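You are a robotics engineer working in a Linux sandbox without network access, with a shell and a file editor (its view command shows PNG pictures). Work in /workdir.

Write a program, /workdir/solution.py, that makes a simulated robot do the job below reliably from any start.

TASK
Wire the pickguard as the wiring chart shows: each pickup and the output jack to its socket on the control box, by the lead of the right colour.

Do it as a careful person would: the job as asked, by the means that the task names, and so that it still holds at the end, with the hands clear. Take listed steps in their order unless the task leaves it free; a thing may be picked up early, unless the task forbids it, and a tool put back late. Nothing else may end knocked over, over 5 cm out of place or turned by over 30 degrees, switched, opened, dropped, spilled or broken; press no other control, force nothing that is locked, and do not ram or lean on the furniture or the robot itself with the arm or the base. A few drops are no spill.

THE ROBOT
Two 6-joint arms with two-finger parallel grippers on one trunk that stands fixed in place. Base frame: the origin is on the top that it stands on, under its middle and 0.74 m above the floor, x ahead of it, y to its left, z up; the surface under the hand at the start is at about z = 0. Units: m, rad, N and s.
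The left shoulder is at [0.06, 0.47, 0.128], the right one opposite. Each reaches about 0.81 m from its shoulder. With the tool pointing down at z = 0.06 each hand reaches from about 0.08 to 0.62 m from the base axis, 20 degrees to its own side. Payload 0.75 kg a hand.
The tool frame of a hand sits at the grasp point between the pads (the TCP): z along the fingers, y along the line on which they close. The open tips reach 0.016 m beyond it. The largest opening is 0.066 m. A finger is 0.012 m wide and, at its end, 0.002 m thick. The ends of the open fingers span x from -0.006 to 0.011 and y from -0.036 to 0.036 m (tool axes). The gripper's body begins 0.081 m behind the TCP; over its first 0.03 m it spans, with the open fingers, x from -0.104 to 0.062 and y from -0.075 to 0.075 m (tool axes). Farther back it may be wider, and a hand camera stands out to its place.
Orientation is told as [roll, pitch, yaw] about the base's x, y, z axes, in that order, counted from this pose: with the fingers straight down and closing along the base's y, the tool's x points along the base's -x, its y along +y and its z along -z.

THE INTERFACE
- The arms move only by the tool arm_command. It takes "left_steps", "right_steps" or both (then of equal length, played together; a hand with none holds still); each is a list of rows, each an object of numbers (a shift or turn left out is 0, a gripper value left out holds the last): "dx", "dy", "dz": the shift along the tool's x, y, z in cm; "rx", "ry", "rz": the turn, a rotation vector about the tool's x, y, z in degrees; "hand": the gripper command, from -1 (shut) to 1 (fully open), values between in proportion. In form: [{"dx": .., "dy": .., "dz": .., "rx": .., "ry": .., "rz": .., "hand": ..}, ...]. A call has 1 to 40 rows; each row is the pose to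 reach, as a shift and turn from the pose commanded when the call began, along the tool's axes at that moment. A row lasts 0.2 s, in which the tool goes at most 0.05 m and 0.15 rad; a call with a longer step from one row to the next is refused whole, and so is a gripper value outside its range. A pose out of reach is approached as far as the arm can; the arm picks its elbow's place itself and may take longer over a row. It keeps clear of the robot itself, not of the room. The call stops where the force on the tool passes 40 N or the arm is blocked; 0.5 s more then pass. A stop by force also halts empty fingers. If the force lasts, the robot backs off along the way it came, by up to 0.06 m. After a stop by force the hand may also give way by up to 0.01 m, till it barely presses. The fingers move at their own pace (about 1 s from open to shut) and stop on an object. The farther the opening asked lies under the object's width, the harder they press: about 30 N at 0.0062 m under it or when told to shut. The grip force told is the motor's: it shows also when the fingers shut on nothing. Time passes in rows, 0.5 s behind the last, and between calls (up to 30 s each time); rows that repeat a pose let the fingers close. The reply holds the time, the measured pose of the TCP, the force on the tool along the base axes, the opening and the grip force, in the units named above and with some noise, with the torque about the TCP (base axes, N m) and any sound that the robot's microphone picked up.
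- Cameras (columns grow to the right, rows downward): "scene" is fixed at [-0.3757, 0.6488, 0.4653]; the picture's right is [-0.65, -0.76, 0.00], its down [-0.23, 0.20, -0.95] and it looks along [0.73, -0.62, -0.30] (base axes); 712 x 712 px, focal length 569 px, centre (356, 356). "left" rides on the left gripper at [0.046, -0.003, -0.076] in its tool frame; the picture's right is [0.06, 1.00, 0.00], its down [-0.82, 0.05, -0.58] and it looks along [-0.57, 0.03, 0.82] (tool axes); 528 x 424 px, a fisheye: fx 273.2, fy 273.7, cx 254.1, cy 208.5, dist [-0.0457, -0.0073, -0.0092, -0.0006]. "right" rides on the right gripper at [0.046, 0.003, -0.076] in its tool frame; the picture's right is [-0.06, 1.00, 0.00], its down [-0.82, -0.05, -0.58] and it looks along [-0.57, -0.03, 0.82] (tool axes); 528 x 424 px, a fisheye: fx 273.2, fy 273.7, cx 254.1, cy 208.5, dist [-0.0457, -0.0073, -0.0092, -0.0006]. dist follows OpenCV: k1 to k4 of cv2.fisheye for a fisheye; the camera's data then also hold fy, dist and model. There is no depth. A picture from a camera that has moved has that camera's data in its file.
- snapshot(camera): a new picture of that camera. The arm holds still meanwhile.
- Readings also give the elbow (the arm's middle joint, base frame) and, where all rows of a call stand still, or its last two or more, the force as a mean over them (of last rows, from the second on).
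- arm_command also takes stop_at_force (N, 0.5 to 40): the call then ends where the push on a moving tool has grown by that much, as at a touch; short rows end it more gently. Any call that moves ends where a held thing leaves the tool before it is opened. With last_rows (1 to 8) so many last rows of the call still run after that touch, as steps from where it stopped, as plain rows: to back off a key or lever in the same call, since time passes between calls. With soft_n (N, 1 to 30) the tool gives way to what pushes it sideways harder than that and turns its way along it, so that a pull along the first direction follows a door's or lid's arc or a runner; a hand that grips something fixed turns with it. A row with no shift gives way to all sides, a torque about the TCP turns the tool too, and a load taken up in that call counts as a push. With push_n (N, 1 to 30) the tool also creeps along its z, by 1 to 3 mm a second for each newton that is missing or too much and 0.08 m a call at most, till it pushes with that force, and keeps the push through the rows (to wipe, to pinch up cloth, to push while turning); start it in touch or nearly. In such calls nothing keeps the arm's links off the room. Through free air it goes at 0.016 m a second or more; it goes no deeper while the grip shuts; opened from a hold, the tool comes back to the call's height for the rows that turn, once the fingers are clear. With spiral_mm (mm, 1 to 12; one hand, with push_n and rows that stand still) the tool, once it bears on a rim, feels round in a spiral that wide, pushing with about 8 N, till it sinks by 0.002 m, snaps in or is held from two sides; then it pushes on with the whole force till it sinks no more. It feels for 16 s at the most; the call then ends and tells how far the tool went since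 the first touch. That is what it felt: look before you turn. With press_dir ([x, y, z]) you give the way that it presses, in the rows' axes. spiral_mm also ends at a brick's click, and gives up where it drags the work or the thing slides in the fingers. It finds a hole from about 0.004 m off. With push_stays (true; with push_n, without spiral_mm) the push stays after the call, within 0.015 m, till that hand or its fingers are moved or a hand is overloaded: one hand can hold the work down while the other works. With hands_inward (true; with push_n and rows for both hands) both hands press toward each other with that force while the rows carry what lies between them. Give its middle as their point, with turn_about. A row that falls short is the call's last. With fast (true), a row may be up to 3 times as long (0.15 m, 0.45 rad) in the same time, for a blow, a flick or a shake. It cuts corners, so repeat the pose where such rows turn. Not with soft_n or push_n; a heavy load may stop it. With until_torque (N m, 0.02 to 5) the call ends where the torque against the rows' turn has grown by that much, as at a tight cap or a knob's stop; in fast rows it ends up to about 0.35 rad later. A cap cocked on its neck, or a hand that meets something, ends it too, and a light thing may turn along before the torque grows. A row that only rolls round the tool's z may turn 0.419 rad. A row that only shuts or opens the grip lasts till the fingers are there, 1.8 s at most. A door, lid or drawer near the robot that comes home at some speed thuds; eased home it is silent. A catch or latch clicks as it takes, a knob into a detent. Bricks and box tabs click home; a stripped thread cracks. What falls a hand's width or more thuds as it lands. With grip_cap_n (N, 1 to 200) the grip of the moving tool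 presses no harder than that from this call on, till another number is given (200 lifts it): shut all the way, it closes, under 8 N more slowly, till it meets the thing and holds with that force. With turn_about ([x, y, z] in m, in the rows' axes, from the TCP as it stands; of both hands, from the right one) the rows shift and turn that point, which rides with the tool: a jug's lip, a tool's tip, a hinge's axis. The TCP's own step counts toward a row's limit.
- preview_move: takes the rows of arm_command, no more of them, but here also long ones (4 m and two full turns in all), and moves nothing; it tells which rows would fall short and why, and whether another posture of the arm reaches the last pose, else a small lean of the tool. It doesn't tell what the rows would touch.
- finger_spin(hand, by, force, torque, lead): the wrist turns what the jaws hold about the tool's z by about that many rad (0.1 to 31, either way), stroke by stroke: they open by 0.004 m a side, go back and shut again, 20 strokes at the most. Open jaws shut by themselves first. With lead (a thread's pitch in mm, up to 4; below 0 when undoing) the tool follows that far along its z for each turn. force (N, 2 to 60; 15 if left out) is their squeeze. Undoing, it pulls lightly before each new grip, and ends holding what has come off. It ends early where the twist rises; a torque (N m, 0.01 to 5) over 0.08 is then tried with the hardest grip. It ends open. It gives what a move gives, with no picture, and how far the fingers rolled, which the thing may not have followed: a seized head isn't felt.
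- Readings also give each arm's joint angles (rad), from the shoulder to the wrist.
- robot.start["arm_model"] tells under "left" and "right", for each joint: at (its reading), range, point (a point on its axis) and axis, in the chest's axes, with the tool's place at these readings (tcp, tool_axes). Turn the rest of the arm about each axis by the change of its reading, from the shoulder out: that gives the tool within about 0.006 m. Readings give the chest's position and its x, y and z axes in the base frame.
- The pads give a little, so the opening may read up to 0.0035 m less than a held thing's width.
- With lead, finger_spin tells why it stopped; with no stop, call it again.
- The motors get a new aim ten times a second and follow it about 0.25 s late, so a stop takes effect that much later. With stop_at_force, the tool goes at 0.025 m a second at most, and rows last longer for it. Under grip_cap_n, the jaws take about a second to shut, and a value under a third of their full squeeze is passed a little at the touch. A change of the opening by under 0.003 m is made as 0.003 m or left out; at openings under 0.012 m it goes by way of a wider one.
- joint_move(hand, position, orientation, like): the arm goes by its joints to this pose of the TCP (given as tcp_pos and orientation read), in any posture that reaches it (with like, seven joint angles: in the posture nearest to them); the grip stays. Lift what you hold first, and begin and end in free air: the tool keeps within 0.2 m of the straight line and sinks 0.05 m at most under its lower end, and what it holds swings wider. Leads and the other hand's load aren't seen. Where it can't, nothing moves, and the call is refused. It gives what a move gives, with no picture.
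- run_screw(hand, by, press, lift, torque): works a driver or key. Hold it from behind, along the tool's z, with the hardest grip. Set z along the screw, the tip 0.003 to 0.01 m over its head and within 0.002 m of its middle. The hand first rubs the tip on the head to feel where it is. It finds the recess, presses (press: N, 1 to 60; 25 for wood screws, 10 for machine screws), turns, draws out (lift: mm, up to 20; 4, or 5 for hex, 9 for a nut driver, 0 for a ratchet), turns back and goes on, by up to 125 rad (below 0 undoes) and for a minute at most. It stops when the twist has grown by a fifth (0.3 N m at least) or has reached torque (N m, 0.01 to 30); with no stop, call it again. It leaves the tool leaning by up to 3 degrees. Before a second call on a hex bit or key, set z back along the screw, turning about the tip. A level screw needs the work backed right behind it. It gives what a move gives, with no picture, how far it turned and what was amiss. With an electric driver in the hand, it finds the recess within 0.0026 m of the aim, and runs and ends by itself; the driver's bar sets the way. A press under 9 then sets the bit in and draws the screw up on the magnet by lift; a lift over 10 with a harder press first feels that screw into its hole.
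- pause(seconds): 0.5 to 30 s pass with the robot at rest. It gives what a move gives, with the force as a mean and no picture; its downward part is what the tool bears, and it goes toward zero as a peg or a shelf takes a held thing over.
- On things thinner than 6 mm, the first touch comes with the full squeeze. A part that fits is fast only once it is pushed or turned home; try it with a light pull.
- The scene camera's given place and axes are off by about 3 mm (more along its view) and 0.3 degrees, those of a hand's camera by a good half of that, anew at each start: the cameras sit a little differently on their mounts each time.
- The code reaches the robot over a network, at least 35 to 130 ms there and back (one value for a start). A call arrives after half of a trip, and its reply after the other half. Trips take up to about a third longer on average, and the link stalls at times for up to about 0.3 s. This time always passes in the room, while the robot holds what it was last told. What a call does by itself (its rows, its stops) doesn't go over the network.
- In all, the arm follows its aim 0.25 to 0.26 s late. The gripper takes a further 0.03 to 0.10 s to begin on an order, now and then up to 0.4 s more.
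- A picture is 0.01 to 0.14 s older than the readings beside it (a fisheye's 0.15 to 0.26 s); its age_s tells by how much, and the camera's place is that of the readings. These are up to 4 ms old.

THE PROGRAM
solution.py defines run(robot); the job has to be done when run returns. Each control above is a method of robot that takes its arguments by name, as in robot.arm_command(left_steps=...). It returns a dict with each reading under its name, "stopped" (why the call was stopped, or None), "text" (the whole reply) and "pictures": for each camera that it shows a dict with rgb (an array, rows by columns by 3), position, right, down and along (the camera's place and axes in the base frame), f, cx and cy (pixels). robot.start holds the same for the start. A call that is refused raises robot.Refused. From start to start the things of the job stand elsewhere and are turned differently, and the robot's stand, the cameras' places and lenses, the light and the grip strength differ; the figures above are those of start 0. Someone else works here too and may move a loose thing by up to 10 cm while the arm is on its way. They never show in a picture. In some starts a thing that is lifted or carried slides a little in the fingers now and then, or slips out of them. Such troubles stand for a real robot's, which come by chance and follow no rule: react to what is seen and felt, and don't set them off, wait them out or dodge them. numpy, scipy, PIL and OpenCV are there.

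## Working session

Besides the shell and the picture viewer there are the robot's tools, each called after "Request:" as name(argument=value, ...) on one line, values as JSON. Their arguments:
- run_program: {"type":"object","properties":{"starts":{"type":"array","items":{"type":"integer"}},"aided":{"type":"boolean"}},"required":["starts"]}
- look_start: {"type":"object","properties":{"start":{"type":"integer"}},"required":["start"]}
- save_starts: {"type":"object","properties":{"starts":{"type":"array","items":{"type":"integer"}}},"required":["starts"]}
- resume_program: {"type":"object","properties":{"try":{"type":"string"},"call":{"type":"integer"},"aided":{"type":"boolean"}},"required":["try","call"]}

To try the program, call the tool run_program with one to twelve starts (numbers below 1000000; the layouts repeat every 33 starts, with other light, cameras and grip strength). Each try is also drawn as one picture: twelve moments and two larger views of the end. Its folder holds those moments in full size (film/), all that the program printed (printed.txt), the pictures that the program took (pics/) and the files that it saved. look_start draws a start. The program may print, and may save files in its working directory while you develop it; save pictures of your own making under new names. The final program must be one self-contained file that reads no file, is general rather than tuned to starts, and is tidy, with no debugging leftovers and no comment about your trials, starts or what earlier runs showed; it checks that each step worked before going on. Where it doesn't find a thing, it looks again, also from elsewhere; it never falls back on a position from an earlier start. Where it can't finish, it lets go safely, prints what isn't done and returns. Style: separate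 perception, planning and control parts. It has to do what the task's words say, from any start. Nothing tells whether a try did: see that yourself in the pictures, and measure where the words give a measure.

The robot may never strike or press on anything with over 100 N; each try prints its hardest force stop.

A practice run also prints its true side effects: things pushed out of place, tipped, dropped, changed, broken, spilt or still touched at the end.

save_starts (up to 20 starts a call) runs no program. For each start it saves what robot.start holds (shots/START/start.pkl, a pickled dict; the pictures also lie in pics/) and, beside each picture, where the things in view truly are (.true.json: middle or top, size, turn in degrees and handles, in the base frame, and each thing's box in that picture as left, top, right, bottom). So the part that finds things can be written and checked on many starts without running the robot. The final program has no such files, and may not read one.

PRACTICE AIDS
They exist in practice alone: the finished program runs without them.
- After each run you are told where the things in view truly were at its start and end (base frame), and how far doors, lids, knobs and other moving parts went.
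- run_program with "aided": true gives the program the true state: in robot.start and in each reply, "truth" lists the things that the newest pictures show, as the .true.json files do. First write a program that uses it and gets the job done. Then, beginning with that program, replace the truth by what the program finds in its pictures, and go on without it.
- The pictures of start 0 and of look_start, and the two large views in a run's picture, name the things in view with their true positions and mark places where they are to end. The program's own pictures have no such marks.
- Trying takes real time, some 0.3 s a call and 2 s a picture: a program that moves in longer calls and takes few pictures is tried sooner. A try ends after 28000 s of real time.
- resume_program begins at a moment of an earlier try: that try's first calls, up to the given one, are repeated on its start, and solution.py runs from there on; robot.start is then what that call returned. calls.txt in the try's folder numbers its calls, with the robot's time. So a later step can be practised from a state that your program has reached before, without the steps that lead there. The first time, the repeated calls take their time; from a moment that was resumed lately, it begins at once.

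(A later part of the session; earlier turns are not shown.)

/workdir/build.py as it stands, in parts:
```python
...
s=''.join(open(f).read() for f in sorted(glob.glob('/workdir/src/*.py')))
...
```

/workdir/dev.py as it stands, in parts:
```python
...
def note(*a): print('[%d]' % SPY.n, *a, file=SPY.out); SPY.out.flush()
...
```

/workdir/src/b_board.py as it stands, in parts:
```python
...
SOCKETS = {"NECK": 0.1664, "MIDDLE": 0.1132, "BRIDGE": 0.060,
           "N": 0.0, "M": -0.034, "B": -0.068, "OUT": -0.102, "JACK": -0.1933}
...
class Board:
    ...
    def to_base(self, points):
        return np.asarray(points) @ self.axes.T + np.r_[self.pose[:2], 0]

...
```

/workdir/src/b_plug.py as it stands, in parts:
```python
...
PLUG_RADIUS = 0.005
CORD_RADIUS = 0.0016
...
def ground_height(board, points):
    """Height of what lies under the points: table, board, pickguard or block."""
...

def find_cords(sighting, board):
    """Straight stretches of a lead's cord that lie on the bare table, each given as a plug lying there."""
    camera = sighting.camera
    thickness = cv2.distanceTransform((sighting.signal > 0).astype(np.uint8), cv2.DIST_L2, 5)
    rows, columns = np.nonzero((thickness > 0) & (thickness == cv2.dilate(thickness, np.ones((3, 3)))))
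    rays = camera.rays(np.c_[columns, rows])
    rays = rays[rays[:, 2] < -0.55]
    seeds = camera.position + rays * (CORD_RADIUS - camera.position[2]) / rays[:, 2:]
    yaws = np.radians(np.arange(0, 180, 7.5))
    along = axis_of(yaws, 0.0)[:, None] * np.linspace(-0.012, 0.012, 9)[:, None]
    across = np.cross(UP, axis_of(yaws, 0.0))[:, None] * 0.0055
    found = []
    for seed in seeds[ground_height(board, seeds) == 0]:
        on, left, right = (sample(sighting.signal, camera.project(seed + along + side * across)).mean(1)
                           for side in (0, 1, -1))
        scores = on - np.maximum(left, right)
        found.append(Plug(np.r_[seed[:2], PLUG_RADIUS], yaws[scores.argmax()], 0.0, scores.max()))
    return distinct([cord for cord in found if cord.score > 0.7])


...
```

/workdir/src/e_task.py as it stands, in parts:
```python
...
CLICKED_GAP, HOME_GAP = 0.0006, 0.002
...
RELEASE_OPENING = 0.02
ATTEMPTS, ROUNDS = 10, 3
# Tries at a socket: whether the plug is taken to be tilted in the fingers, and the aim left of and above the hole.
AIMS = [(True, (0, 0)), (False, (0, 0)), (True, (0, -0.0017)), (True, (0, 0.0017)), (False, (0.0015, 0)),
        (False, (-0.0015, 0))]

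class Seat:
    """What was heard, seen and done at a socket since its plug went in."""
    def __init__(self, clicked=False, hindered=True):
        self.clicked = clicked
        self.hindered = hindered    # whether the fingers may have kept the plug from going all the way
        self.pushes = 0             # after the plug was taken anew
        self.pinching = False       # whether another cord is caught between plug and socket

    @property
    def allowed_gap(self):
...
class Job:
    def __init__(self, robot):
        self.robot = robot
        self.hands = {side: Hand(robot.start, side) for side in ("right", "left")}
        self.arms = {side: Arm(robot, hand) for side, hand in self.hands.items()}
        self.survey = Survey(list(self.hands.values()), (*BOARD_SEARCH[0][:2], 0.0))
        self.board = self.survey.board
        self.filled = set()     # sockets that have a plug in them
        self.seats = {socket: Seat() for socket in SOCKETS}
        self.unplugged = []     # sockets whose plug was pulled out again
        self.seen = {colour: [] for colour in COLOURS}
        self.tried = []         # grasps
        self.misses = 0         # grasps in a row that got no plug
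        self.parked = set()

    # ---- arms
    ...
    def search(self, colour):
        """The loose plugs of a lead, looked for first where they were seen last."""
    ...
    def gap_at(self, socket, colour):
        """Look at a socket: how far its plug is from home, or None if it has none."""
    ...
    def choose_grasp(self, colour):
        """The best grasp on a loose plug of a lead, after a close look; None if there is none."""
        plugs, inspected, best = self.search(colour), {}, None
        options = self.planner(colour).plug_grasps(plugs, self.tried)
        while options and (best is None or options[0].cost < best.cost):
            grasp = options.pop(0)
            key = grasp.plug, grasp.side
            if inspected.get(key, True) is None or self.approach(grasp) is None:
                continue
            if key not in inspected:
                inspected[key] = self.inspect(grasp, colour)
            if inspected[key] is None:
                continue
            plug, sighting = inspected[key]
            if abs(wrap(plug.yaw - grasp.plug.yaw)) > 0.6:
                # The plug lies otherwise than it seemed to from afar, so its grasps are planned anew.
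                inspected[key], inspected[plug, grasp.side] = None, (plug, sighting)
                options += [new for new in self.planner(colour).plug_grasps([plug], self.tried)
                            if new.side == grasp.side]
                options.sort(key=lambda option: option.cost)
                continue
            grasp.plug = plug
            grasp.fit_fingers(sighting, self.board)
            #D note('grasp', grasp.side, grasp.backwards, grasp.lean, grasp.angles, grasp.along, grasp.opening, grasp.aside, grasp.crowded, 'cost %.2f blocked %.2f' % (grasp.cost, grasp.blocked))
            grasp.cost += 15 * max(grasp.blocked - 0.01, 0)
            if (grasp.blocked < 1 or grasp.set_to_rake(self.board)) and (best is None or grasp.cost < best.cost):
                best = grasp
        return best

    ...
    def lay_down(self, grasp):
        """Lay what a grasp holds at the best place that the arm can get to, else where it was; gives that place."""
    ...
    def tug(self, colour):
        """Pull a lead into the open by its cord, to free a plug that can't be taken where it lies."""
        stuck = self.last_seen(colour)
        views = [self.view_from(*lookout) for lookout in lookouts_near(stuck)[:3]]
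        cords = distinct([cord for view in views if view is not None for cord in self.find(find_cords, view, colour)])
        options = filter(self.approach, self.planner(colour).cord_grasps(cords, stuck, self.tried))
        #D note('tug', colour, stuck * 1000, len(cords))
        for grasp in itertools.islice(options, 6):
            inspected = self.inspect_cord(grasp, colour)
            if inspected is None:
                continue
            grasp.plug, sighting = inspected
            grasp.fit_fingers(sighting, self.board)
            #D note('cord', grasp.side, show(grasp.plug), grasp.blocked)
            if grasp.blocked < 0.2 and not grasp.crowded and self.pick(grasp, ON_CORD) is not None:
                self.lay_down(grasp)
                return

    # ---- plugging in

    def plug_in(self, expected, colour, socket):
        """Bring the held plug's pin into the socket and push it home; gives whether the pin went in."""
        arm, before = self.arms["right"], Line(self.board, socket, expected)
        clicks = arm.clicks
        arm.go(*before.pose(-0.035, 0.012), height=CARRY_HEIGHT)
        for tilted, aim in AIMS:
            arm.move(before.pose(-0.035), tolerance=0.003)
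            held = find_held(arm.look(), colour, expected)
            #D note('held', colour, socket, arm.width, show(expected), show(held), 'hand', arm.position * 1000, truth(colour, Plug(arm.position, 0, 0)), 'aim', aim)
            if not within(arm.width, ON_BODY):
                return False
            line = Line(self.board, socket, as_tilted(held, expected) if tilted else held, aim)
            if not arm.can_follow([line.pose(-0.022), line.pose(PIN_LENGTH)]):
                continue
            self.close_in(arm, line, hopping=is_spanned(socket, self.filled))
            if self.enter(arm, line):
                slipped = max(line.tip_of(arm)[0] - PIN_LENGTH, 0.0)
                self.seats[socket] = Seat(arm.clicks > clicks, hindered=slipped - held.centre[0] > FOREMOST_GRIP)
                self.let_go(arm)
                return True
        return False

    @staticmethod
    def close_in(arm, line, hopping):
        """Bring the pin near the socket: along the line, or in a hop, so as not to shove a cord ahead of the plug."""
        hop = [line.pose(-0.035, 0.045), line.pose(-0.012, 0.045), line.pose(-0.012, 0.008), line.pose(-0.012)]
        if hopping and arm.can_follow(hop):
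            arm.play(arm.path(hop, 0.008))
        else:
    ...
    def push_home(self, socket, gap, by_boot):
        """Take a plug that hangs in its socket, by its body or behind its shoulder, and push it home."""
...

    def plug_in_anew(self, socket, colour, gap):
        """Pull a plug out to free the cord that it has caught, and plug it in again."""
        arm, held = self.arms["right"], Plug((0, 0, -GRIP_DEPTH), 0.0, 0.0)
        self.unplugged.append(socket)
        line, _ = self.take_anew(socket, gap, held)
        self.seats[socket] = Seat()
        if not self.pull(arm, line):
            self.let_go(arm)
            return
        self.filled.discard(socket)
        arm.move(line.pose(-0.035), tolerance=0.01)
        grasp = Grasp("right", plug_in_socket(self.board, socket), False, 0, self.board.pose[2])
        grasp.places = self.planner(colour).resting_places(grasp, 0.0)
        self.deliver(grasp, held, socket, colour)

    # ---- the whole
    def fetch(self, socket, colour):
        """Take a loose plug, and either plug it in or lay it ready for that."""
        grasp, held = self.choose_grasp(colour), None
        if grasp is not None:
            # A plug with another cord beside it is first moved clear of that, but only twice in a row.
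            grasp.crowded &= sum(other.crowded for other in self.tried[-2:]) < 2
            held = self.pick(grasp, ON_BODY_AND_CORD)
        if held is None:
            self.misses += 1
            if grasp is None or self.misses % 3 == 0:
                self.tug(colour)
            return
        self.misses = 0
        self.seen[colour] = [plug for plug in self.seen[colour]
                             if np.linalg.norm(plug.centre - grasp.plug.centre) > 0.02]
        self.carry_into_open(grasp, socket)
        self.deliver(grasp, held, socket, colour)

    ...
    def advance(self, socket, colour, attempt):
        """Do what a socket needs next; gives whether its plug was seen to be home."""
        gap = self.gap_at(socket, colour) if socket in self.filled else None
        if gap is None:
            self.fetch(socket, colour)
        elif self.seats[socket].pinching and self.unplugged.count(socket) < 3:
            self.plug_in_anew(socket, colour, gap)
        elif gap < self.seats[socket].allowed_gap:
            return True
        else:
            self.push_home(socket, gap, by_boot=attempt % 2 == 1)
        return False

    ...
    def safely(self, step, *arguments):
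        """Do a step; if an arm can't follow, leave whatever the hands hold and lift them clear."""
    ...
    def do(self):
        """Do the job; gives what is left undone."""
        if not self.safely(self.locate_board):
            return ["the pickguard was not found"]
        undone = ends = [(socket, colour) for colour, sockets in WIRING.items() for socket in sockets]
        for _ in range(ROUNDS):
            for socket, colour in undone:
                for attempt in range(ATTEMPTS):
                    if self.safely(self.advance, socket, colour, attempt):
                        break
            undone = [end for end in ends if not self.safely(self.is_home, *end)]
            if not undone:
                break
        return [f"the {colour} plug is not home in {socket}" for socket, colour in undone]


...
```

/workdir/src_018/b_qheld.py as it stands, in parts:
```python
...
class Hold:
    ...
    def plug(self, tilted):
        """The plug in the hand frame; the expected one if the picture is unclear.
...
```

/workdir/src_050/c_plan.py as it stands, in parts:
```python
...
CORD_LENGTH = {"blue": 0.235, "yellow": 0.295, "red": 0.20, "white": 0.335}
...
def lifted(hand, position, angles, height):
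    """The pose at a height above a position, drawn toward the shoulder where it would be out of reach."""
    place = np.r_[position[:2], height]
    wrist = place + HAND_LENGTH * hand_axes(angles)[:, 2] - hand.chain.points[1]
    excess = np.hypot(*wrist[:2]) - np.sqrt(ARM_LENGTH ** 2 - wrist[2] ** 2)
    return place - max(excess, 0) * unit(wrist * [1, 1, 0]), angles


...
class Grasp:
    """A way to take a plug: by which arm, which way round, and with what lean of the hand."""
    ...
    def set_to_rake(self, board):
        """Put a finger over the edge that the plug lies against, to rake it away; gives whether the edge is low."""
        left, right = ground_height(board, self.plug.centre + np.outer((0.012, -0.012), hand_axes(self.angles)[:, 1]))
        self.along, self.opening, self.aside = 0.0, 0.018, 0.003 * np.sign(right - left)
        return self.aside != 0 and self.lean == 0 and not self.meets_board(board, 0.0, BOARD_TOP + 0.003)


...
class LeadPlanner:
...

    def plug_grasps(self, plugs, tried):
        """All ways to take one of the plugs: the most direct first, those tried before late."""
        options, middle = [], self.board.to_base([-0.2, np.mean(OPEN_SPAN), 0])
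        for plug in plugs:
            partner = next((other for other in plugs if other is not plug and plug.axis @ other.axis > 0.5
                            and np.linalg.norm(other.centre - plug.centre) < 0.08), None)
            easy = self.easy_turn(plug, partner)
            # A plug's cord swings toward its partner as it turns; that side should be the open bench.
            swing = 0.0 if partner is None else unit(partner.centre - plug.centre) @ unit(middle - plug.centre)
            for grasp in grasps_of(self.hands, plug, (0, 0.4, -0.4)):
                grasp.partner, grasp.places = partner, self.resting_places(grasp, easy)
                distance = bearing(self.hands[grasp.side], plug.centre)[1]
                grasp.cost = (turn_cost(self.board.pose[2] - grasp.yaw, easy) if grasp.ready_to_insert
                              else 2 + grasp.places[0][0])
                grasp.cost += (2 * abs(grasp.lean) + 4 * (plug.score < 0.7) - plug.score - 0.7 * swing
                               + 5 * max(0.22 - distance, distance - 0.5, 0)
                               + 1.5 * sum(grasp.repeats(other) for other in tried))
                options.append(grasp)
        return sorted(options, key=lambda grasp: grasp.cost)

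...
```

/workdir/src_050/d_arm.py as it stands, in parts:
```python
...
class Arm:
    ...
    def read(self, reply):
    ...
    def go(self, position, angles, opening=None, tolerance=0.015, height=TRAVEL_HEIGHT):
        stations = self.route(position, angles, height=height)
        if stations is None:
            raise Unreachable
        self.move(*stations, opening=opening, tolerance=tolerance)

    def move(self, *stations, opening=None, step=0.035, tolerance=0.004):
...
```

View /workdir/v/m1.png

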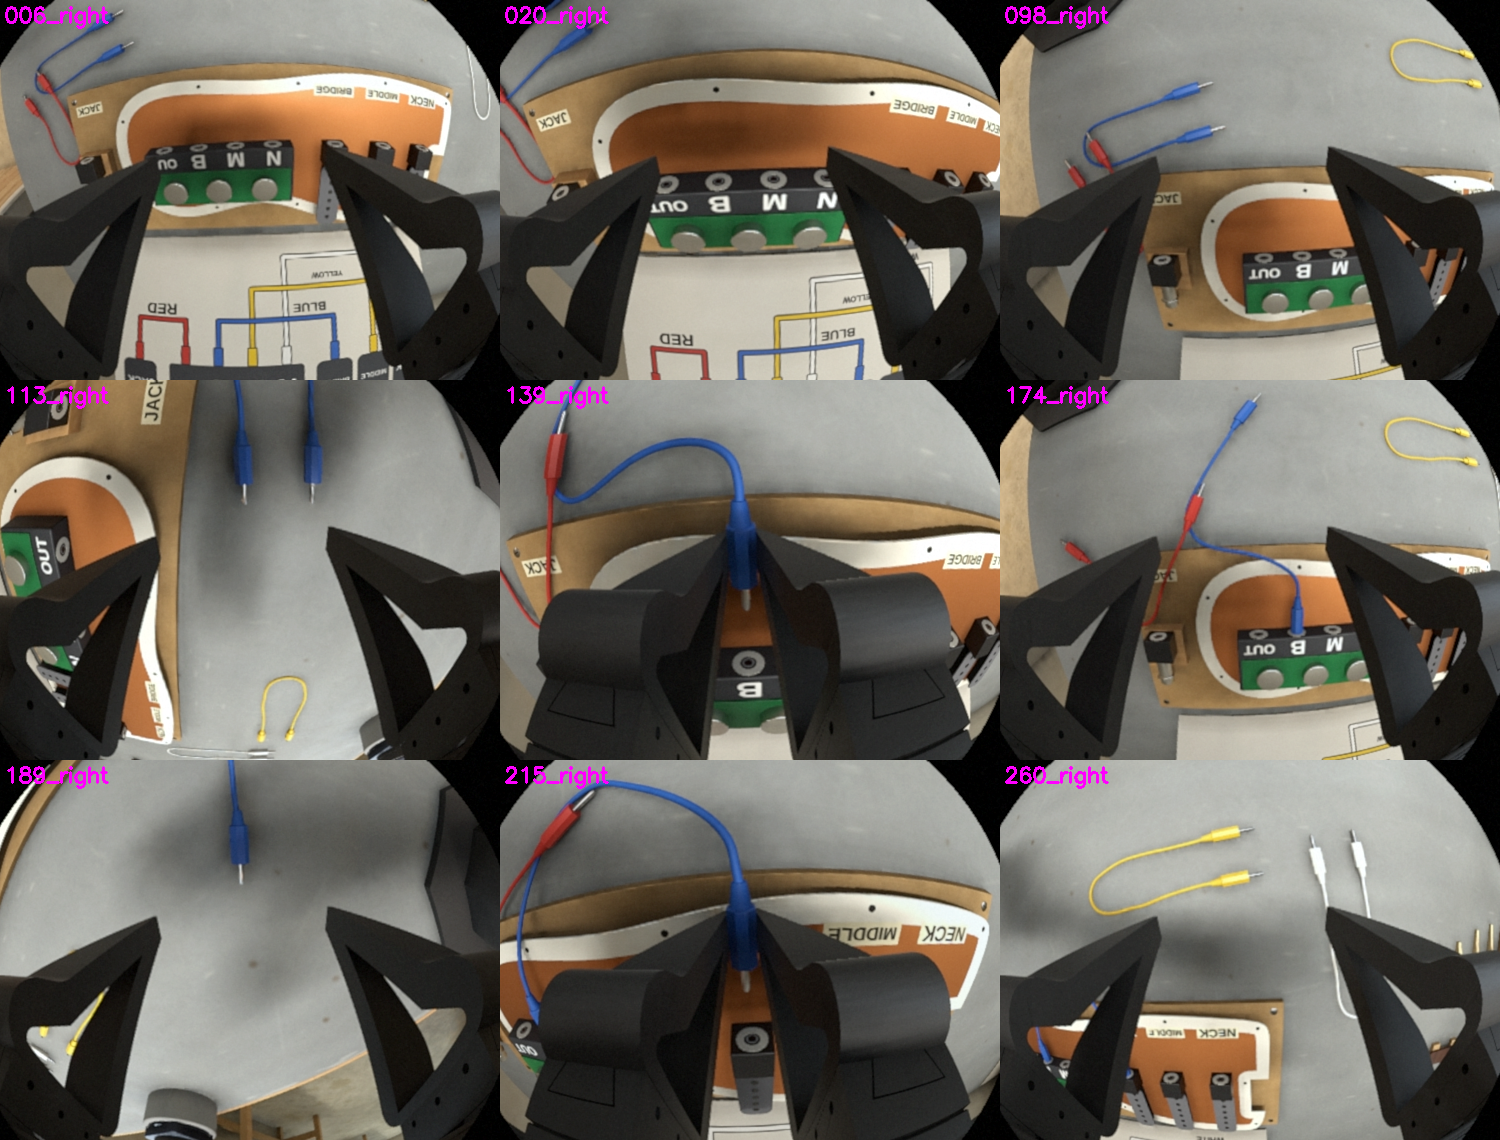

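```bash
cd /workdir; cat lay.py; ls shots | tr '\n' ' '; ls runs | awk -F_start '{n=$2%33; if(n==15) print}'
```

```text
import json,glob,pickle,numpy as np
from PIL import Image,ImageDraw
ims=[]
for s in range(35):
    T={}
    for c in ['scene','right','left']:
        for t in json.load(open(f'shots/{s}/pics/000_{c}.true.json'))['things']:
            T[(t['name'],tuple(t['centre']))]=t
    d=pickle.load(open(f'shots/{s}/start.pkl','rb'))
    print(s,'cam',d['pictures']['scene']['position'].round(2),'R',d['right_tcp_pos'],'L',d['left_tcp_pos'], 'f',d['pictures']['right']['f'])
    print('   ',' | '.join(f"{t['name'][0]} {t['centre'][0]:.3f},{t['centre'][1]:.3f},{t['centre'][2]:.3f} {t['yaw']:.0f}" for t in T.values() if 'plug' in t['name']), [t['centre'] for t in T.values() if 'rest' in t['name']])
print(set(k[0] for k in T))
0 1 10 11 12 13 134 14 15 16 17 18 19 2 20 21 22 23 24 25 26 27 28 29 3 30 31 32 33 34 4 411 421 5 6 7 8 9 023_start15
031_start114
043_start213
044_start213
045_start213
048_start246
051_start411
```

```bash
cd /workdir && python3 - <<'E'
import glob,re,cv2,numpy as np
ims=[]
for st in range(112,145):
    run=glob.glob(f'runs/03[123]_start{st}')[0]
    F={int(re.search(r'pics/(\d+)_',f)[1]):f for f in glob.glob(f'{run}/pics/*right.png')}
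    ks=sorted(F); k=ks[2]
    im=cv2.imread(F[k]); im=(255*(im/255.)**.8).astype(np.uint8)[0:260,60:400].copy(); im=cv2.resize(im,None,fx=.8,fy=.8,interpolation=cv2.INTER_AREA); cv2.putText(im,str(st%33),(4,22),0,.7,(255,0,255),2); ims.append((st%33,im))
ims=[i for _,i in sorted(ims,key=lambda a:a[0])]
c=7; ims+=[0*ims[0]]*(-len(ims)%c); cv2.imwrite('v/m.png',np.vstack([np.hstack(ims[i:i+c]) for i in range(0,len(ims),c)]))
E
```

```text
(no output)
```

View /workdir/v/m.png

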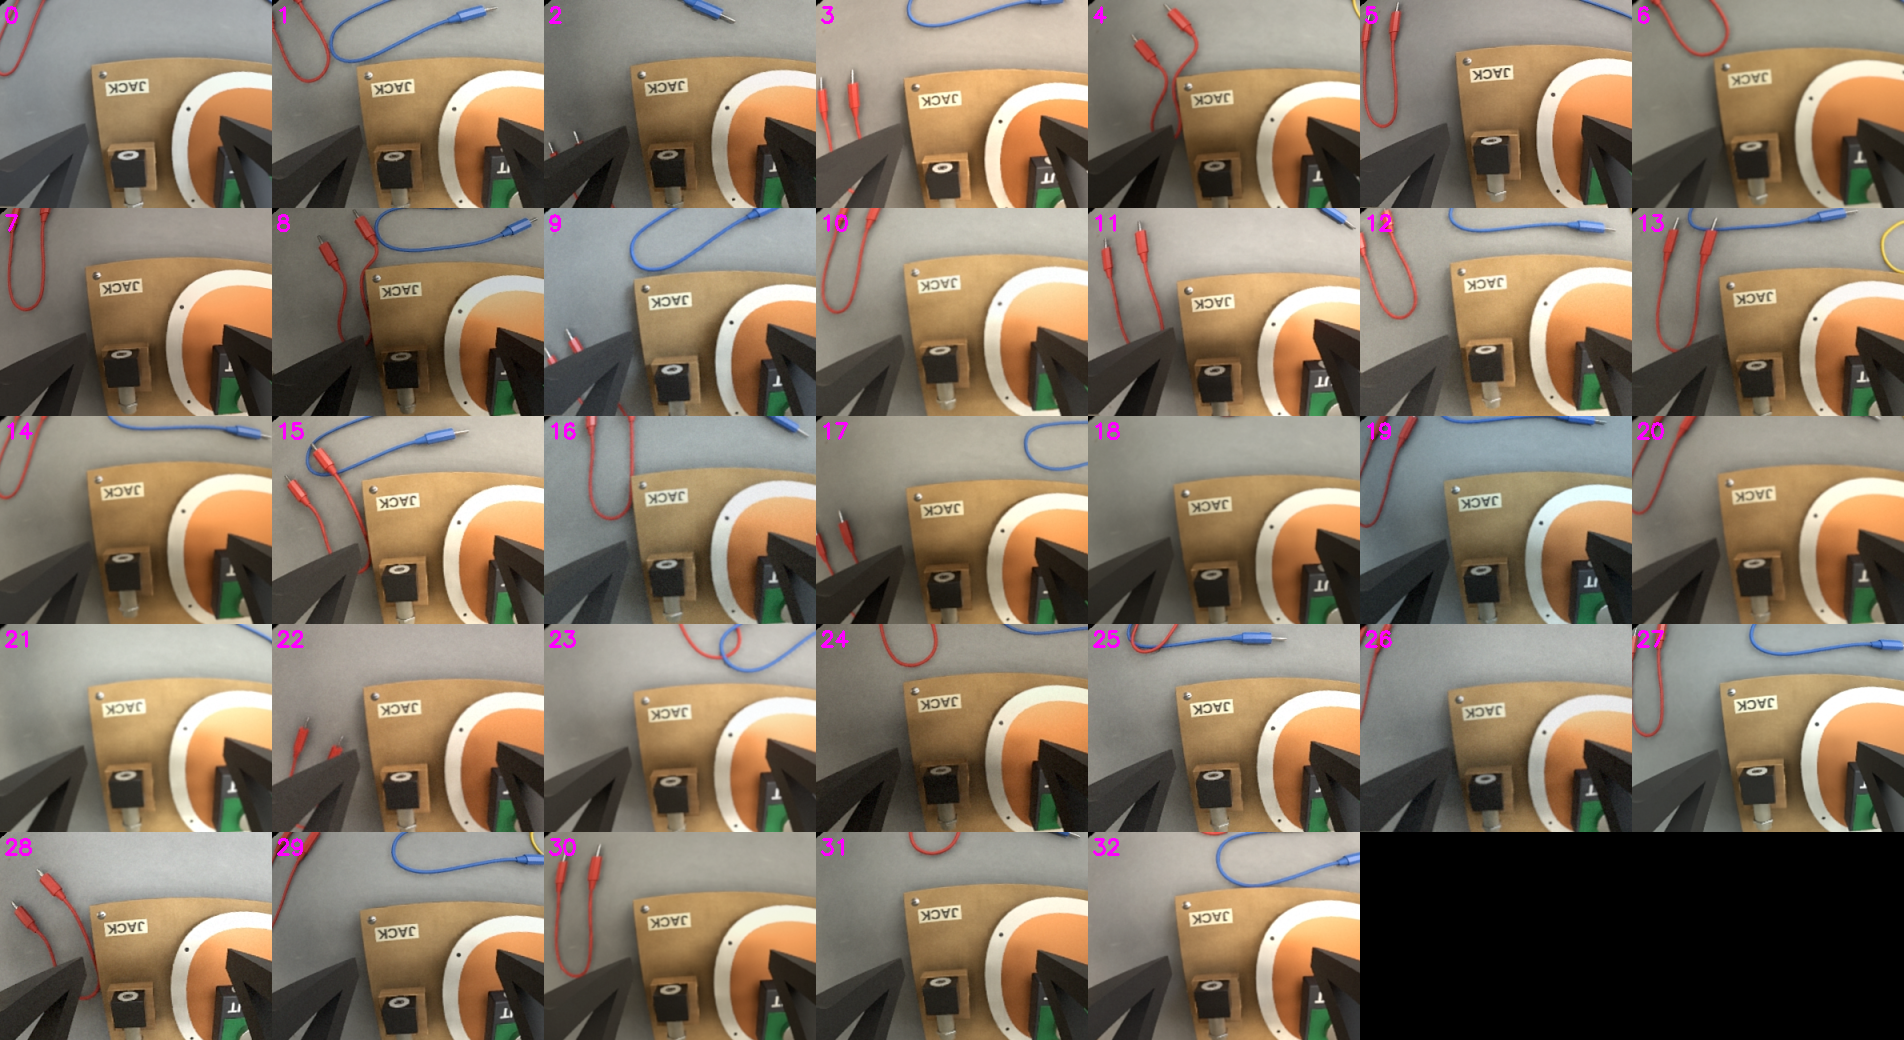

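```bash
cd /workdir && sed -n '536,622p' runs/051_start411/calls.txt | cut -c1-200; grep -n -i 'stop' runs/051_start411/calls.txt | cut -c1-250 | head
```

```text
536 484.6 s arm_command
537 485.6 s pause
538 485.7 s snapshot
539 485.8 s preview_move
540 487.4 s arm_command
541 488.5 s pause
542 488.6 s snapshot
543 488.7 s preview_move
544 490.1 s arm_command
545 491.1 s pause
546 491.2 s snapshot
547 491.7 s preview_move
548 491.8 s preview_move
549 491.9 s preview_move
550 493.7 s arm_command
551 494.5 s arm_command
552 495.3 s arm_command
553 496.1 s arm_command
554 496.9 s arm_command
555 497.6 s arm_command
556 498.4 s arm_command
557 499.2 s arm_command
558 500.0 s arm_command
559 501.1 s arm_command
560 501.9 s arm_command
561 502.9 s arm_command
562 503.7 s arm_command
563 503.8 s preview_move
564 505.4 s arm_command
565 507.8 s arm_command
566 508.7 s arm_command
567 509.5 s arm_command
568 509.6 s preview_move
569 512.0 s arm_command
570 512.1 s preview_move
571 513.9 s arm_command
572 515.0 s pause
573 515.0 s snapshot
574 515.2 s preview_move
575 516.6 s arm_command
576 517.7 s pause
577 517.8 s snapshot
578 518.0 s preview_move
579 518.1 s preview_move
580 520.3 s arm_command
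581 521.4 s pause
582 521.5 s snapshot
583 521.6 s preview_move
584 523.2 s arm_command
585 524.3 s pause
586 524.3 s snapshot
587 524.5 s preview_move
588 525.8 s arm_command
589 526.9 s pause
590 527.0 s snapshot
591 527.4 s preview_move
592 529.0 s arm_command
593 530.0 s pause
594 530.1 s snapshot
595 530.2 s preview_move
596 532.0 s arm_command
597 533.1 s pause
598 533.2 s snapshot
599 533.3 s preview_move
600 535.9 s arm_command
601 537.0 s pause
602 537.1 s snapshot
603 537.4 s preview_move
604 540.0 s arm_command
605 541.1 s pause
606 541.2 s snapshot
607 541.4 s preview_move
608 543.1 s arm_command
609 544.2 s pause
610 544.3 s snapshot
611 544.5 s preview_move
612 547.0 s arm_command
613 548.1 s pause
614 548.3 s snapshot
615 548.5 s preview_move
616 552.7 s arm_command
617 554.0 s arm_command
618 555.1 s pause
619 555.2 s snapshot
620 555.4 s preview_move
621 555.5 s preview_move
622 559.6 s arm_command
```

```bash
cd /workdir && cat dev.py | head -90; grep -h 'shut' runs/0{30,38,43,46,47,48,49}_*/printed.txt | wc -l;  grep -H -B40 'shut' runs/0{30,38,43,46,48}_*/printed.txt | grep -E ' (grasp|shut|inspect) ' | grep -E 'True cost|shut' | grep -A1 'True cost' | cut -c6-200 | head -60
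```

```text
# ---- development logging
import pickle as _pk, time as _tm
class Spy:
    def __init__(s, robot):
        s._r = robot; s.start = robot.start; s.Refused = robot.Refused; s.log = [('start', {}, robot.start)]; s.out = open('trace.txt', 'w'); s.n = 0; s.truth = []; s.t = 0
    def __getattr__(s, name):
        f = getattr(s._r, name)
        def call(**k):
            r = f(**k); s.n += 1; s.log.append((name, k, {a: b for a, b in r.items() if a != 'truth' or name == 'snapshot'})); s.t = r.get('time', s.t)
            if name == 'snapshot': s.truth = r.get('truth', [])
            if 'heard' in r and r['heard'] != 'snap': note('HEARD', r['heard'])
            return r
        return call
def spy(robot):
    global SPY; SPY = Spy(robot); return SPY
def note(*a): print('[%d]' % SPY.n, *a, file=SPY.out); SPY.out.flush()
def show(p): return '(%.1f %.1f %.1f y%.0f p%.1f s%.2f)' % (*(p.centre * 1000), np.degrees(p.yaw), np.degrees(p.pitch), p.score)
def truth(colour, p):
    T = [t for t in SPY.truth if t['name'] == colour + ' plug']
    if not T: return ''
    t = min(T, key=lambda t: np.linalg.norm(p.centre - t['centre'])); return 'TRUE %s y%d t%d' % (np.array(t['centre']) * 1000, t['yaw'] + 90, t['tilt'])
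def snapped(arm):
    new = arm.clicks > getattr(arm, 'told', 0); arm.told = arm.clicks; return 'snap' if new else 'NO CLICK'
def keep(job): _pk.dump((job.board.pose, {k: h.errors for k, h in job.hands.items()}), open('cal.pkl', 'wb'))
np.set_printoptions(precision=2, suppress=True, linewidth=250)
def verdict():
    Y = {'NECK': 0, 'MIDDLE': -.053, 'BRIDGE': -.106, 'N': -.166, 'M': -.2, 'B': -.234, 'OUT': -.268, 'JACK': -.36}
    B = _pk.load(open('cal.pkl', 'rb'))[0]; x0 = .3935 if B[0] > .385 else .3435; y0 = 0 if B[1] > -.19 else -.05
    shots = [r['truth'] for n, k, r in SPY.log if n == 'snapshot' and 'truth' in r][-12:]; bad = []
    for c, ends in WIRING.items():
        for s in ends:
            T = [t for T in shots for t in T if t['name'] == c + ' plug' and abs(t['centre'][1] - Y[s] - y0) < .003 and t['centre'][2] > .03]
            if not T or abs(T[-1]['centre'][0] - x0) > .0008: bad.append((s, T and T[-1]['centre']))
    print('VERDICT', bad or 'ok', 'snaps', sum('snap' in str(r.get('heard', '')) for n, k, r in SPY.log))
_run = run
def run(robot):
    try: _run(robot); verdict()
    finally: _pk.dump(SPY.log, open('log.pkl', 'wb'))
0
```

```bash
cd /workdir && grep -h '] shut' runs/0{30,38,43,46,48}_*/trace.txt | wc -l;  grep -H -E '\] (grasp|shut|inspect|tug) ' runs/0{30,38,43,46,48}_*/trace.txt | grep -E -B1 -A1 'True cost' | cut -c6-210 | head -90; grep -c '] tug' runs/0{30,38,43,46,48}_*/trace.txt | grep -v ':0'
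```

```text
546
030_start0/trace.txt:[519] inspect 3 (225.3 -329.3 6.6 y299 p-2.0 s1.00) TRUE [ 225. -328.    5.] y-61 t90
030_start0/trace.txt:[519] grasp right False 0 [ 0.    0.   -1.07] -0.004 0.022 0.0 True cost -0.21 blocked 0.06
030_start0/trace.txt:[532] inspect 3 (216.2 -349.9 5.9 y317 p-2.0 s0.99) TRUE [ 216. -349.    5.] y-43 t90
030_start0/trace.txt:[532] grasp right False 0 [ 0.    0.   -0.75] 0.002 0.018 -0.003 True cost 0.08 blocked 0.11
030_start0/trace.txt:[550] shut 0.009 (3.8 0.0 -10.2 y0 p-0.1 s0.00)

038_start200/trace.txt:[213] inspect 3 (219.5 -158.2 9.6 y143 p1.6 s1.00) TRUE [ 218. -154.    8.] y249 t86
038_start200/trace.txt:[213] grasp right False 0 [0.   0.03 2.49] -0.004 0.022 0.0 True cost -0.71 blocked 0.14
038_start200/trace.txt:[226] shut 0.009 (4.0 0.0 -9.5 y0 p0.1 s0.00)

038_start211/trace.txt:[369] inspect 3 (278.3 -488.9 5.8 y161 p-0.3 s0.99) TRUE [ 280. -488.    5.] y161 t90
038_start211/trace.txt:[369] grasp right True 0 [ 0.    0.   -0.33] 0.002 0.022 0.0 True cost 1.04 blocked 0.03
038_start211/trace.txt:[386] shut 0.009 (0.8 0.0 -10.2 y0 p0.4 s0.00)

043_start213/trace.txt:[503] inspect 3 (299.6 -187.4 7.1 y102 p6.5 s0.79) TRUE [ 301. -183.    6.] y100 t82
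043_start213/trace.txt:[503] grasp right True 0 [ 0.    0.   -1.36] -0.004 0.018 -0.003 True cost 1.84 blocked 0.26
043_start213/trace.txt:[504] grasp right True 0.4 [ 0.    0.4  -1.36] -0.004 0.018 -0.003 True cost 2.64 blocked 0.24
043_start213/trace.txt:[505] grasp right True -0.4 [ 0.   -0.4  -1.36] -0.004 0.018 -0.003 True cost 2.64 blocked 0.23
043_start213/trace.txt:[506] grasp right False 0 [0.   0.   1.78] -0.004 0.022 0.0 True cost 2.67 blocked 0.13
043_start213/trace.txt:[529] inspect 3 (299.8 -187.3 7.7 y102 p5.7 s0.81) TRUE [ 301. -183.    6.] y100 t82
043_start213/trace.txt:[529] grasp right True 0 [ 0.    0.   -1.37] -0.004 0.018 -0.003 True cost 1.83 blocked 0.25
043_start213/trace.txt:[530] grasp right True 0.4 [ 0.    0.4  -1.37] -0.004 0.018 -0.003 True cost 2.63 blocked 0.24
043_start213/trace.txt:[531] grasp right True -0.4 [ 0.   -0.4  -1.37] -0.004 0.018 -0.003 True cost 2.63 blocked 0.22
043_start213/trace.txt:[550] shut 0.0092 (-4.0 0.0 -10.2 y0 p-0.1 s0.00)
043_start213/trace.txt:[691] inspect 3 (289.1 -194.2 8.5 y122 p17.9 s0.91) TRUE [ 289. -191.    8.] y82 t73
043_start213/trace.txt:[691] grasp right True 0 [ 0.   -0.31 -1.01] 0.002 0.018 -0.003 True cost 1.71 blocked 0.15
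043_start213/trace.txt:[692] grasp right True 0.4 [ 0.    0.09 -1.01] 0.002 0.018 -0.003 True cost 2.51 blocked 0.15
043_start213/trace.txt:[693] grasp right True -0.4 [ 0.   -0.71 -1.01] 0.002 0.018 -0.003 True cost 2.51 blocked 0.15
043_start213/trace.txt:[694] grasp right False 0 [0.   0.31 2.13] -0.004 0.022 0.0 True cost 3.45 blocked 0.17
043_start213/trace.txt:[708] shut 0.0096 (2.1 0.0 -10.2 y0 p35.8 s0.00)

043_start216/trace.txt:[167] inspect 3 (227.8 -172.7 5.9 y108 p-2.4 s0.99) TRUE [ 224. -171.    5.] y108 t90
043_start216/trace.txt:[167] grasp right False 0 [0.   0.   1.89] 0.0 0.017 0.0 True cost -0.76 blocked 0.03
043_start216/trace.txt:[183] shut 0.0092 (-1.4 0.0 -10.2 y0 p0.2 s0.00)

046_start224/trace.txt:[486] inspect 3 (281.2 -241.1 6.3 y82 p0.2 s0.99) TRUE [ 276. -241.    5.] y81 t90
046_start224/trace.txt:[486] grasp right True 0 [ 0.    0.   -1.71] -0.002 0.017 0.0 True cost 1.81 blocked 0.03
046_start224/trace.txt:[487] grasp right False 0 [0.   0.   1.43] 0.0 0.017 0.0 True cost 1.88 blocked 0.03
046_start224/trace.txt:[504] shut 0.0095 (-2.1 0.0 -10.2 y0 p0.0 s0.00)

046_start231/trace.txt:[552] inspect 3 (271.2 -196.2 5.1 y87 p2.5 s1.00) TRUE [ 270. -191.    6.] y87 t90
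046_start231/trace.txt:[552] grasp right True 0 [ 0.    0.   -1.62] -0.004 0.022 0.0 True cost 1.78 blocked 0.04
046_start231/trace.txt:[553] grasp right False 0 [0.   0.   1.52] -0.002 0.022 0.0 False cost 2.09 blocked 0.01

046_start233/trace.txt:[207] inspect 3 (220.5 -156.9 9.3 y145 p2.8 s0.98) TRUE [ 219. -153.    7.] y259 t83
046_start233/trace.txt:[207] grasp right False 0 [0.   0.05 2.53] 0.002 0.022 0.0 True cost -0.68 blocked 0.16
046_start233/trace.txt:[220] shut 0.009 (-1.2 0.0 -10.3 y0 p-0.2 s0.00)
046_start233/trace.txt:[244] inspect 3 (251.7 -116.3 7.1 y83 p-3.5 s0.99) TRUE [ 253. -112.    5.] y263 t90
046_start233/trace.txt:[244] grasp right False 0 [0.   0.   1.45] 0.0 0.022 0.0 True cost -0.83 blocked 0.04
046_start233/trace.txt:[259] shut 0.009 (-2.1 0.0 -10.2 y0 p0.2 s0.00)

046_start233/trace.txt:[320] inspect 3 (220.1 -149.6 7.7 y120 p7.7 s0.89) TRUE [ 220. -146.    6.] y126 t85
046_start233/trace.txt:[320] grasp right False 0 [0.   0.13 2.1 ] 0.002 0.018 0.003 True cost 0.81 blocked 0.05
046_start233/trace.txt:[334] shut 0.009 (-2.6 0.0 -9.7 y0 p-0.3 s0.00)
046_start233/trace.txt:[359] inspect 3 (218.1 -210.2 6.9 y31 p-1.1 s0.87) TRUE [ 221. -208.    5.] y208 t90
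046_start233/trace.txt:[359] grasp right False 0 [0.   0.   0.54] 0.0 0.017 0.0 True cost -0.84 blocked 0.03
046_start233/trace.txt:[379] shut 0.009 (0.4 0.0 -10.2 y0 p-0.1 s0.00)

046_start235/trace.txt:[165] inspect 3 (197.6 -212.3 5.9 y134 p-1.3 s0.97) TRUE [ 199. -212.    5.] y134 t90
046_start235/trace.txt:[165] grasp right False 0 [0.   0.   2.35] 0.002 0.022 0.0 True cost -0.73 blocked 0.04
046_start235/trace.txt:[182] shut 0.0093 (-1.9 0.0 -10.2 y0 p-0.0 s0.00)
046_start235/trace.txt:[206] inspect 3 (223.3 -147.8 5.6 y42 p-1.3 s0.95) TRUE [ 229. -148.    6.] y42 t89
046_start235/trace.txt:[206] grasp right False 0 [0.   0.   0.74] -0.004 0.018 -0.003 True cost -0.84 blocked 0.03
046_start235/trace.txt:[224] shut 0.0097 (3.9 0.0 -10.2 y0 p0.0 s0.00)
046_start235/trace.txt:[247] inspect 3 (226.3 -197.7 8.0 y43 p6.0 s0.98) TRUE [ 232. -198.    7.] y43 t81
046_start235/trace.txt:[247] grasp right False 0 [0.   0.   0.74] 0.0 0.022 0.0 True cost -0.84 blocked 0.21
046_start235/trace.txt:[248] grasp right True 0 [0.   0.   3.88] 0.002 0.022 0.0 False cost 1.32 blocked 0.01

046_start235/trace.txt:[289] inspect 3 (217.5 -153.9 5.4 y45 p1.1 s0.97) TRUE [ 223. -154.    6.] y45 t89
046_start235/trace.txt:[289] grasp right False 0 [0.   0.   0.79] 0.002 0.018 -0.003 True cost 0.64 blocked 0.03
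046_start235/trace.txt:[305] shut 0.0095 (-2.0 0.0 -10.2 y0 p-0.1 s0.00)
runs/030_start12/trace.txt:1
runs/038_start205/trace.txt:3
runs/038_start210/trace.txt:1
```

```bash
cd /workdir
python3 - <<'E'
import re
p='src/e_task.py'; s=open(p).read()
def rep(a,b):
    global s
    assert s.count(a)==1,(s.count(a),a); s=s.replace(a,b)
rep('''ATTEMPTS, ROUNDS = 10, 3
''','''ATTEMPTS, ROUNDS = 10, 3
FRUITLESS_SEARCHES = 2  # after which a socket is left for the next round
UNPLUGGINGS = 3         # of one socket, at the most
''')
rep('''        self.pinching = False       # whether another cord is caught between plug and socket
''','''        self.pinching = False       # whether another cord is caught between plug and socket
        self.confirmed = False      # whether the plug has been seen to be home
''')
rep('''        self.misses = 0         # grasps in a row that got no plug
''','''        self.misses = 0         # grasps in a row that got no plug
        self.fruitless = 0      # searches for the present socket that found nothing to take
''')
rep('''            if (grasp.blocked < 1 or grasp.set_to_rake(self.board)) and (best is None or grasp.cost < best.cost):
                best = grasp
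''','''            if grasp.crowded and hangs(plug, self.board) and self.can_draw_out(colour):
                continue
            if (grasp.blocked < 1 or grasp.set_to_rake(self.board)) and (best is None or grasp.cost < best.cost):
                best = grasp
''')
rep('''        """Pull a lead into the open by its cord, to free a plug that can't be taken where it lies."""
''','''        """Pull a lead into the open by its cord, as its plug can't be taken where it lies; gives whether it did."""
''')
rep('''                self.lay_down(grasp)
                return

''','''                self.lay_down(grasp)
                return True
        return False

    def can_draw_out(self, colour):
        anchor = self.planner(colour).anchor
        return anchor is not None and self.unplugged.count(anchor) < UNPLUGGINGS

    def draw_out(self, colour):
        """Free a plug that is caught in other leads, by lifting its lead at the other end; gives whether it tried."""
        planner = self.planner(colour)
        gap = self.gap_at(planner.anchor, colour) if self.can_draw_out(colour) else None
        if gap is not None:
            #D note('draw out', colour, planner.hanging_pose())
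            self.plug_in_anew(planner.anchor, colour, gap, planner.hanging_pose())
        return gap is not None

''')
rep('''    def plug_in_anew(self, socket, colour, gap):
        """Pull a plug out to free the cord that it has caught, and plug it in again."""
''','''    def plug_in_anew(self, socket, colour, gap, *detour):
        """Pull a plug out to free what is caught, carry it through the poses of a detour, and plug it in again."""
''')
rep('''        arm.move(line.pose(-0.035), tolerance=0.01)
        grasp = Grasp(''','''        arm.move(line.pose(-0.035), tolerance=0.01)
        for pose in detour:
            with contextlib.suppress(Unreachable):
                arm.go(*pose)
        grasp = Grasp(''')
rep('''            if grasp is None or self.misses % 3 == 0:
                self.tug(colour)
            return
''','''            if (grasp is None or self.misses % 3 == 0) and not (self.tug(colour) or self.draw_out(colour)):
                self.fruitless += grasp is None
            return
''')
rep('''        """Do what a socket needs next; gives whether its plug was seen to be home."""
''','''        """Do what a socket needs next."""
''')
rep('''self.unplugged.count(socket) < 3:''','''self.unplugged.count(socket) < UNPLUGGINGS:''')
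rep('''            return True
        else:
            self.push_home(socket, gap, by_boot=attempt % 2 == 1)
        return False

    def is_home(self, socket, colour):
        gap = self.gap_at(socket, colour)
        return gap is not None and gap < HOME_GAP and not self.seats[socket].pinching
''','''            self.seats[socket].confirmed = True
        else:
            self.push_home(socket, gap, by_boot=attempt % 2 == 1)

    def work_at(self, socket, colour):
        """Go on at a socket till its plug is seen to be home, or there is nothing more to try for now."""
        self.fruitless, self.seats[socket].confirmed = 0, False
        for attempt in range(ATTEMPTS):
            self.safely(self.advance, socket, colour, attempt)
            if self.seats[socket].confirmed or self.fruitless >= FRUITLESS_SEARCHES:
                return

    def is_home(self, socket, colour):
        gap, seat = self.gap_at(socket, colour), self.seats[socket]
        return gap is not None and gap < HOME_GAP and seat.confirmed and not seat.pinching
''')
rep('''            for socket, colour in undone:
                for attempt in range(ATTEMPTS):
                    if self.safely(self.advance, socket, colour, attempt):
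                        break
''','''            for socket, colour in undone:
                self.work_at(socket, colour)
''')
open(p,'w').write(s)
p='src/c_plan.py'; s=open(p).read()
rep('''    def plug_grasps(self, plugs, tried):''','''    def hanging_pose(self):
        """The right hand's pose at which the lead hangs free from it, before the socket that is still open."""
        place, angles = self.board.to_base([-0.16, SOCKETS[self.socket], 0.0]), np.array([0, 0, self.board.pose[2]])
        return lifted(self.hands["right"], place, angles, CORD_LENGTH[self.colour] + 0.1)

    def plug_grasps(self, plugs, tried):''')
open(p,'w').write(s)
p='src/b_plug.py'; s=open(p).read()
rep('''def find_cords(sighting, board):''','''def hangs(plug, board):
    """Whether a plug is higher up than it would be on the ground or on a cord that lies there."""
    return plug.centre[2] - ground_height(board, plug.centre) > PLUG_RADIUS + 4 * CORD_RADIUS


def find_cords(sighting, board):''')
open(p,'w').write(s)
E
cat x/e7.py; cat mk.py; sed -n 455,464p runs/051_start411/calls.txt; sed -n 510,520p runs/051_start411/calls.txt
```

```text
def _run(robot):
    job=resumed(robot)
    job.filled={'B','BRIDGE'}|set(FILLED)
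    for socket in ('M',):
        for attempt in range(6):
            if job.safely(job.advance,socket,'yellow',attempt): break
    job.safely(job.is_home,'M','yellow')
    job.view_from('right',(0.31,-0.18,0.14),(0,0.3,0))
import sys,pickle,base64,subprocess,zlib
run,exp=sys.argv[1:3]
L=pickle.load(open(f'/workdir/runs/{run}/log.pkl','rb')); S=dict(L[0][2]); S.pop('truth',None)
S['pictures']={k:{a:b for a,b in v.items() if a!='rgb'} for k,v in S['pictures'].items()}
cal=pickle.load(open(f'/workdir/runs/{run}/cal.pkl','rb'))
blob=base64.b64encode(zlib.compress(pickle.dumps((S,cal)))).decode()
code=f'''
import base64,zlib
def resumed(robot):
    S,cal=_pk.loads(zlib.decompress(base64.b64decode({blob!r})))
    robot=spy(robot); now=robot.pause(seconds=0.5); robot.start=S; robot.log[0]=('start',{{}},S)
    job=Job(robot); job.board.pose=cal[0]
    for k,a in job.arms.items():
        a.hand.errors=cal[1][k]; a.read(now); a.aim=a.q.copy()
    keep(job)
    return job
'''+open(exp).read()
subprocess.run(['python3','/workdir/build.py','dev',code]+sys.argv[3:],check=True)
455 411.2 s arm_command
456 412.0 s arm_command
457 413.9 s arm_command
458 414.9 s arm_command
459 415.0 s preview_move
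460 416.0 s arm_command
461 417.0 s pause
462 417.1 s snapshot
463 417.4 s preview_move
464 419.3 s arm_command
510 457.5 s arm_command
511 458.2 s arm_command
512 459.1 s arm_command
513 460.0 s arm_command
514 460.8 s arm_command
515 461.8 s arm_command
516 461.9 s preview_move
517 464.8 s arm_command
518 466.6 s arm_command
519 467.6 s arm_command
520 467.7 s preview_move
```

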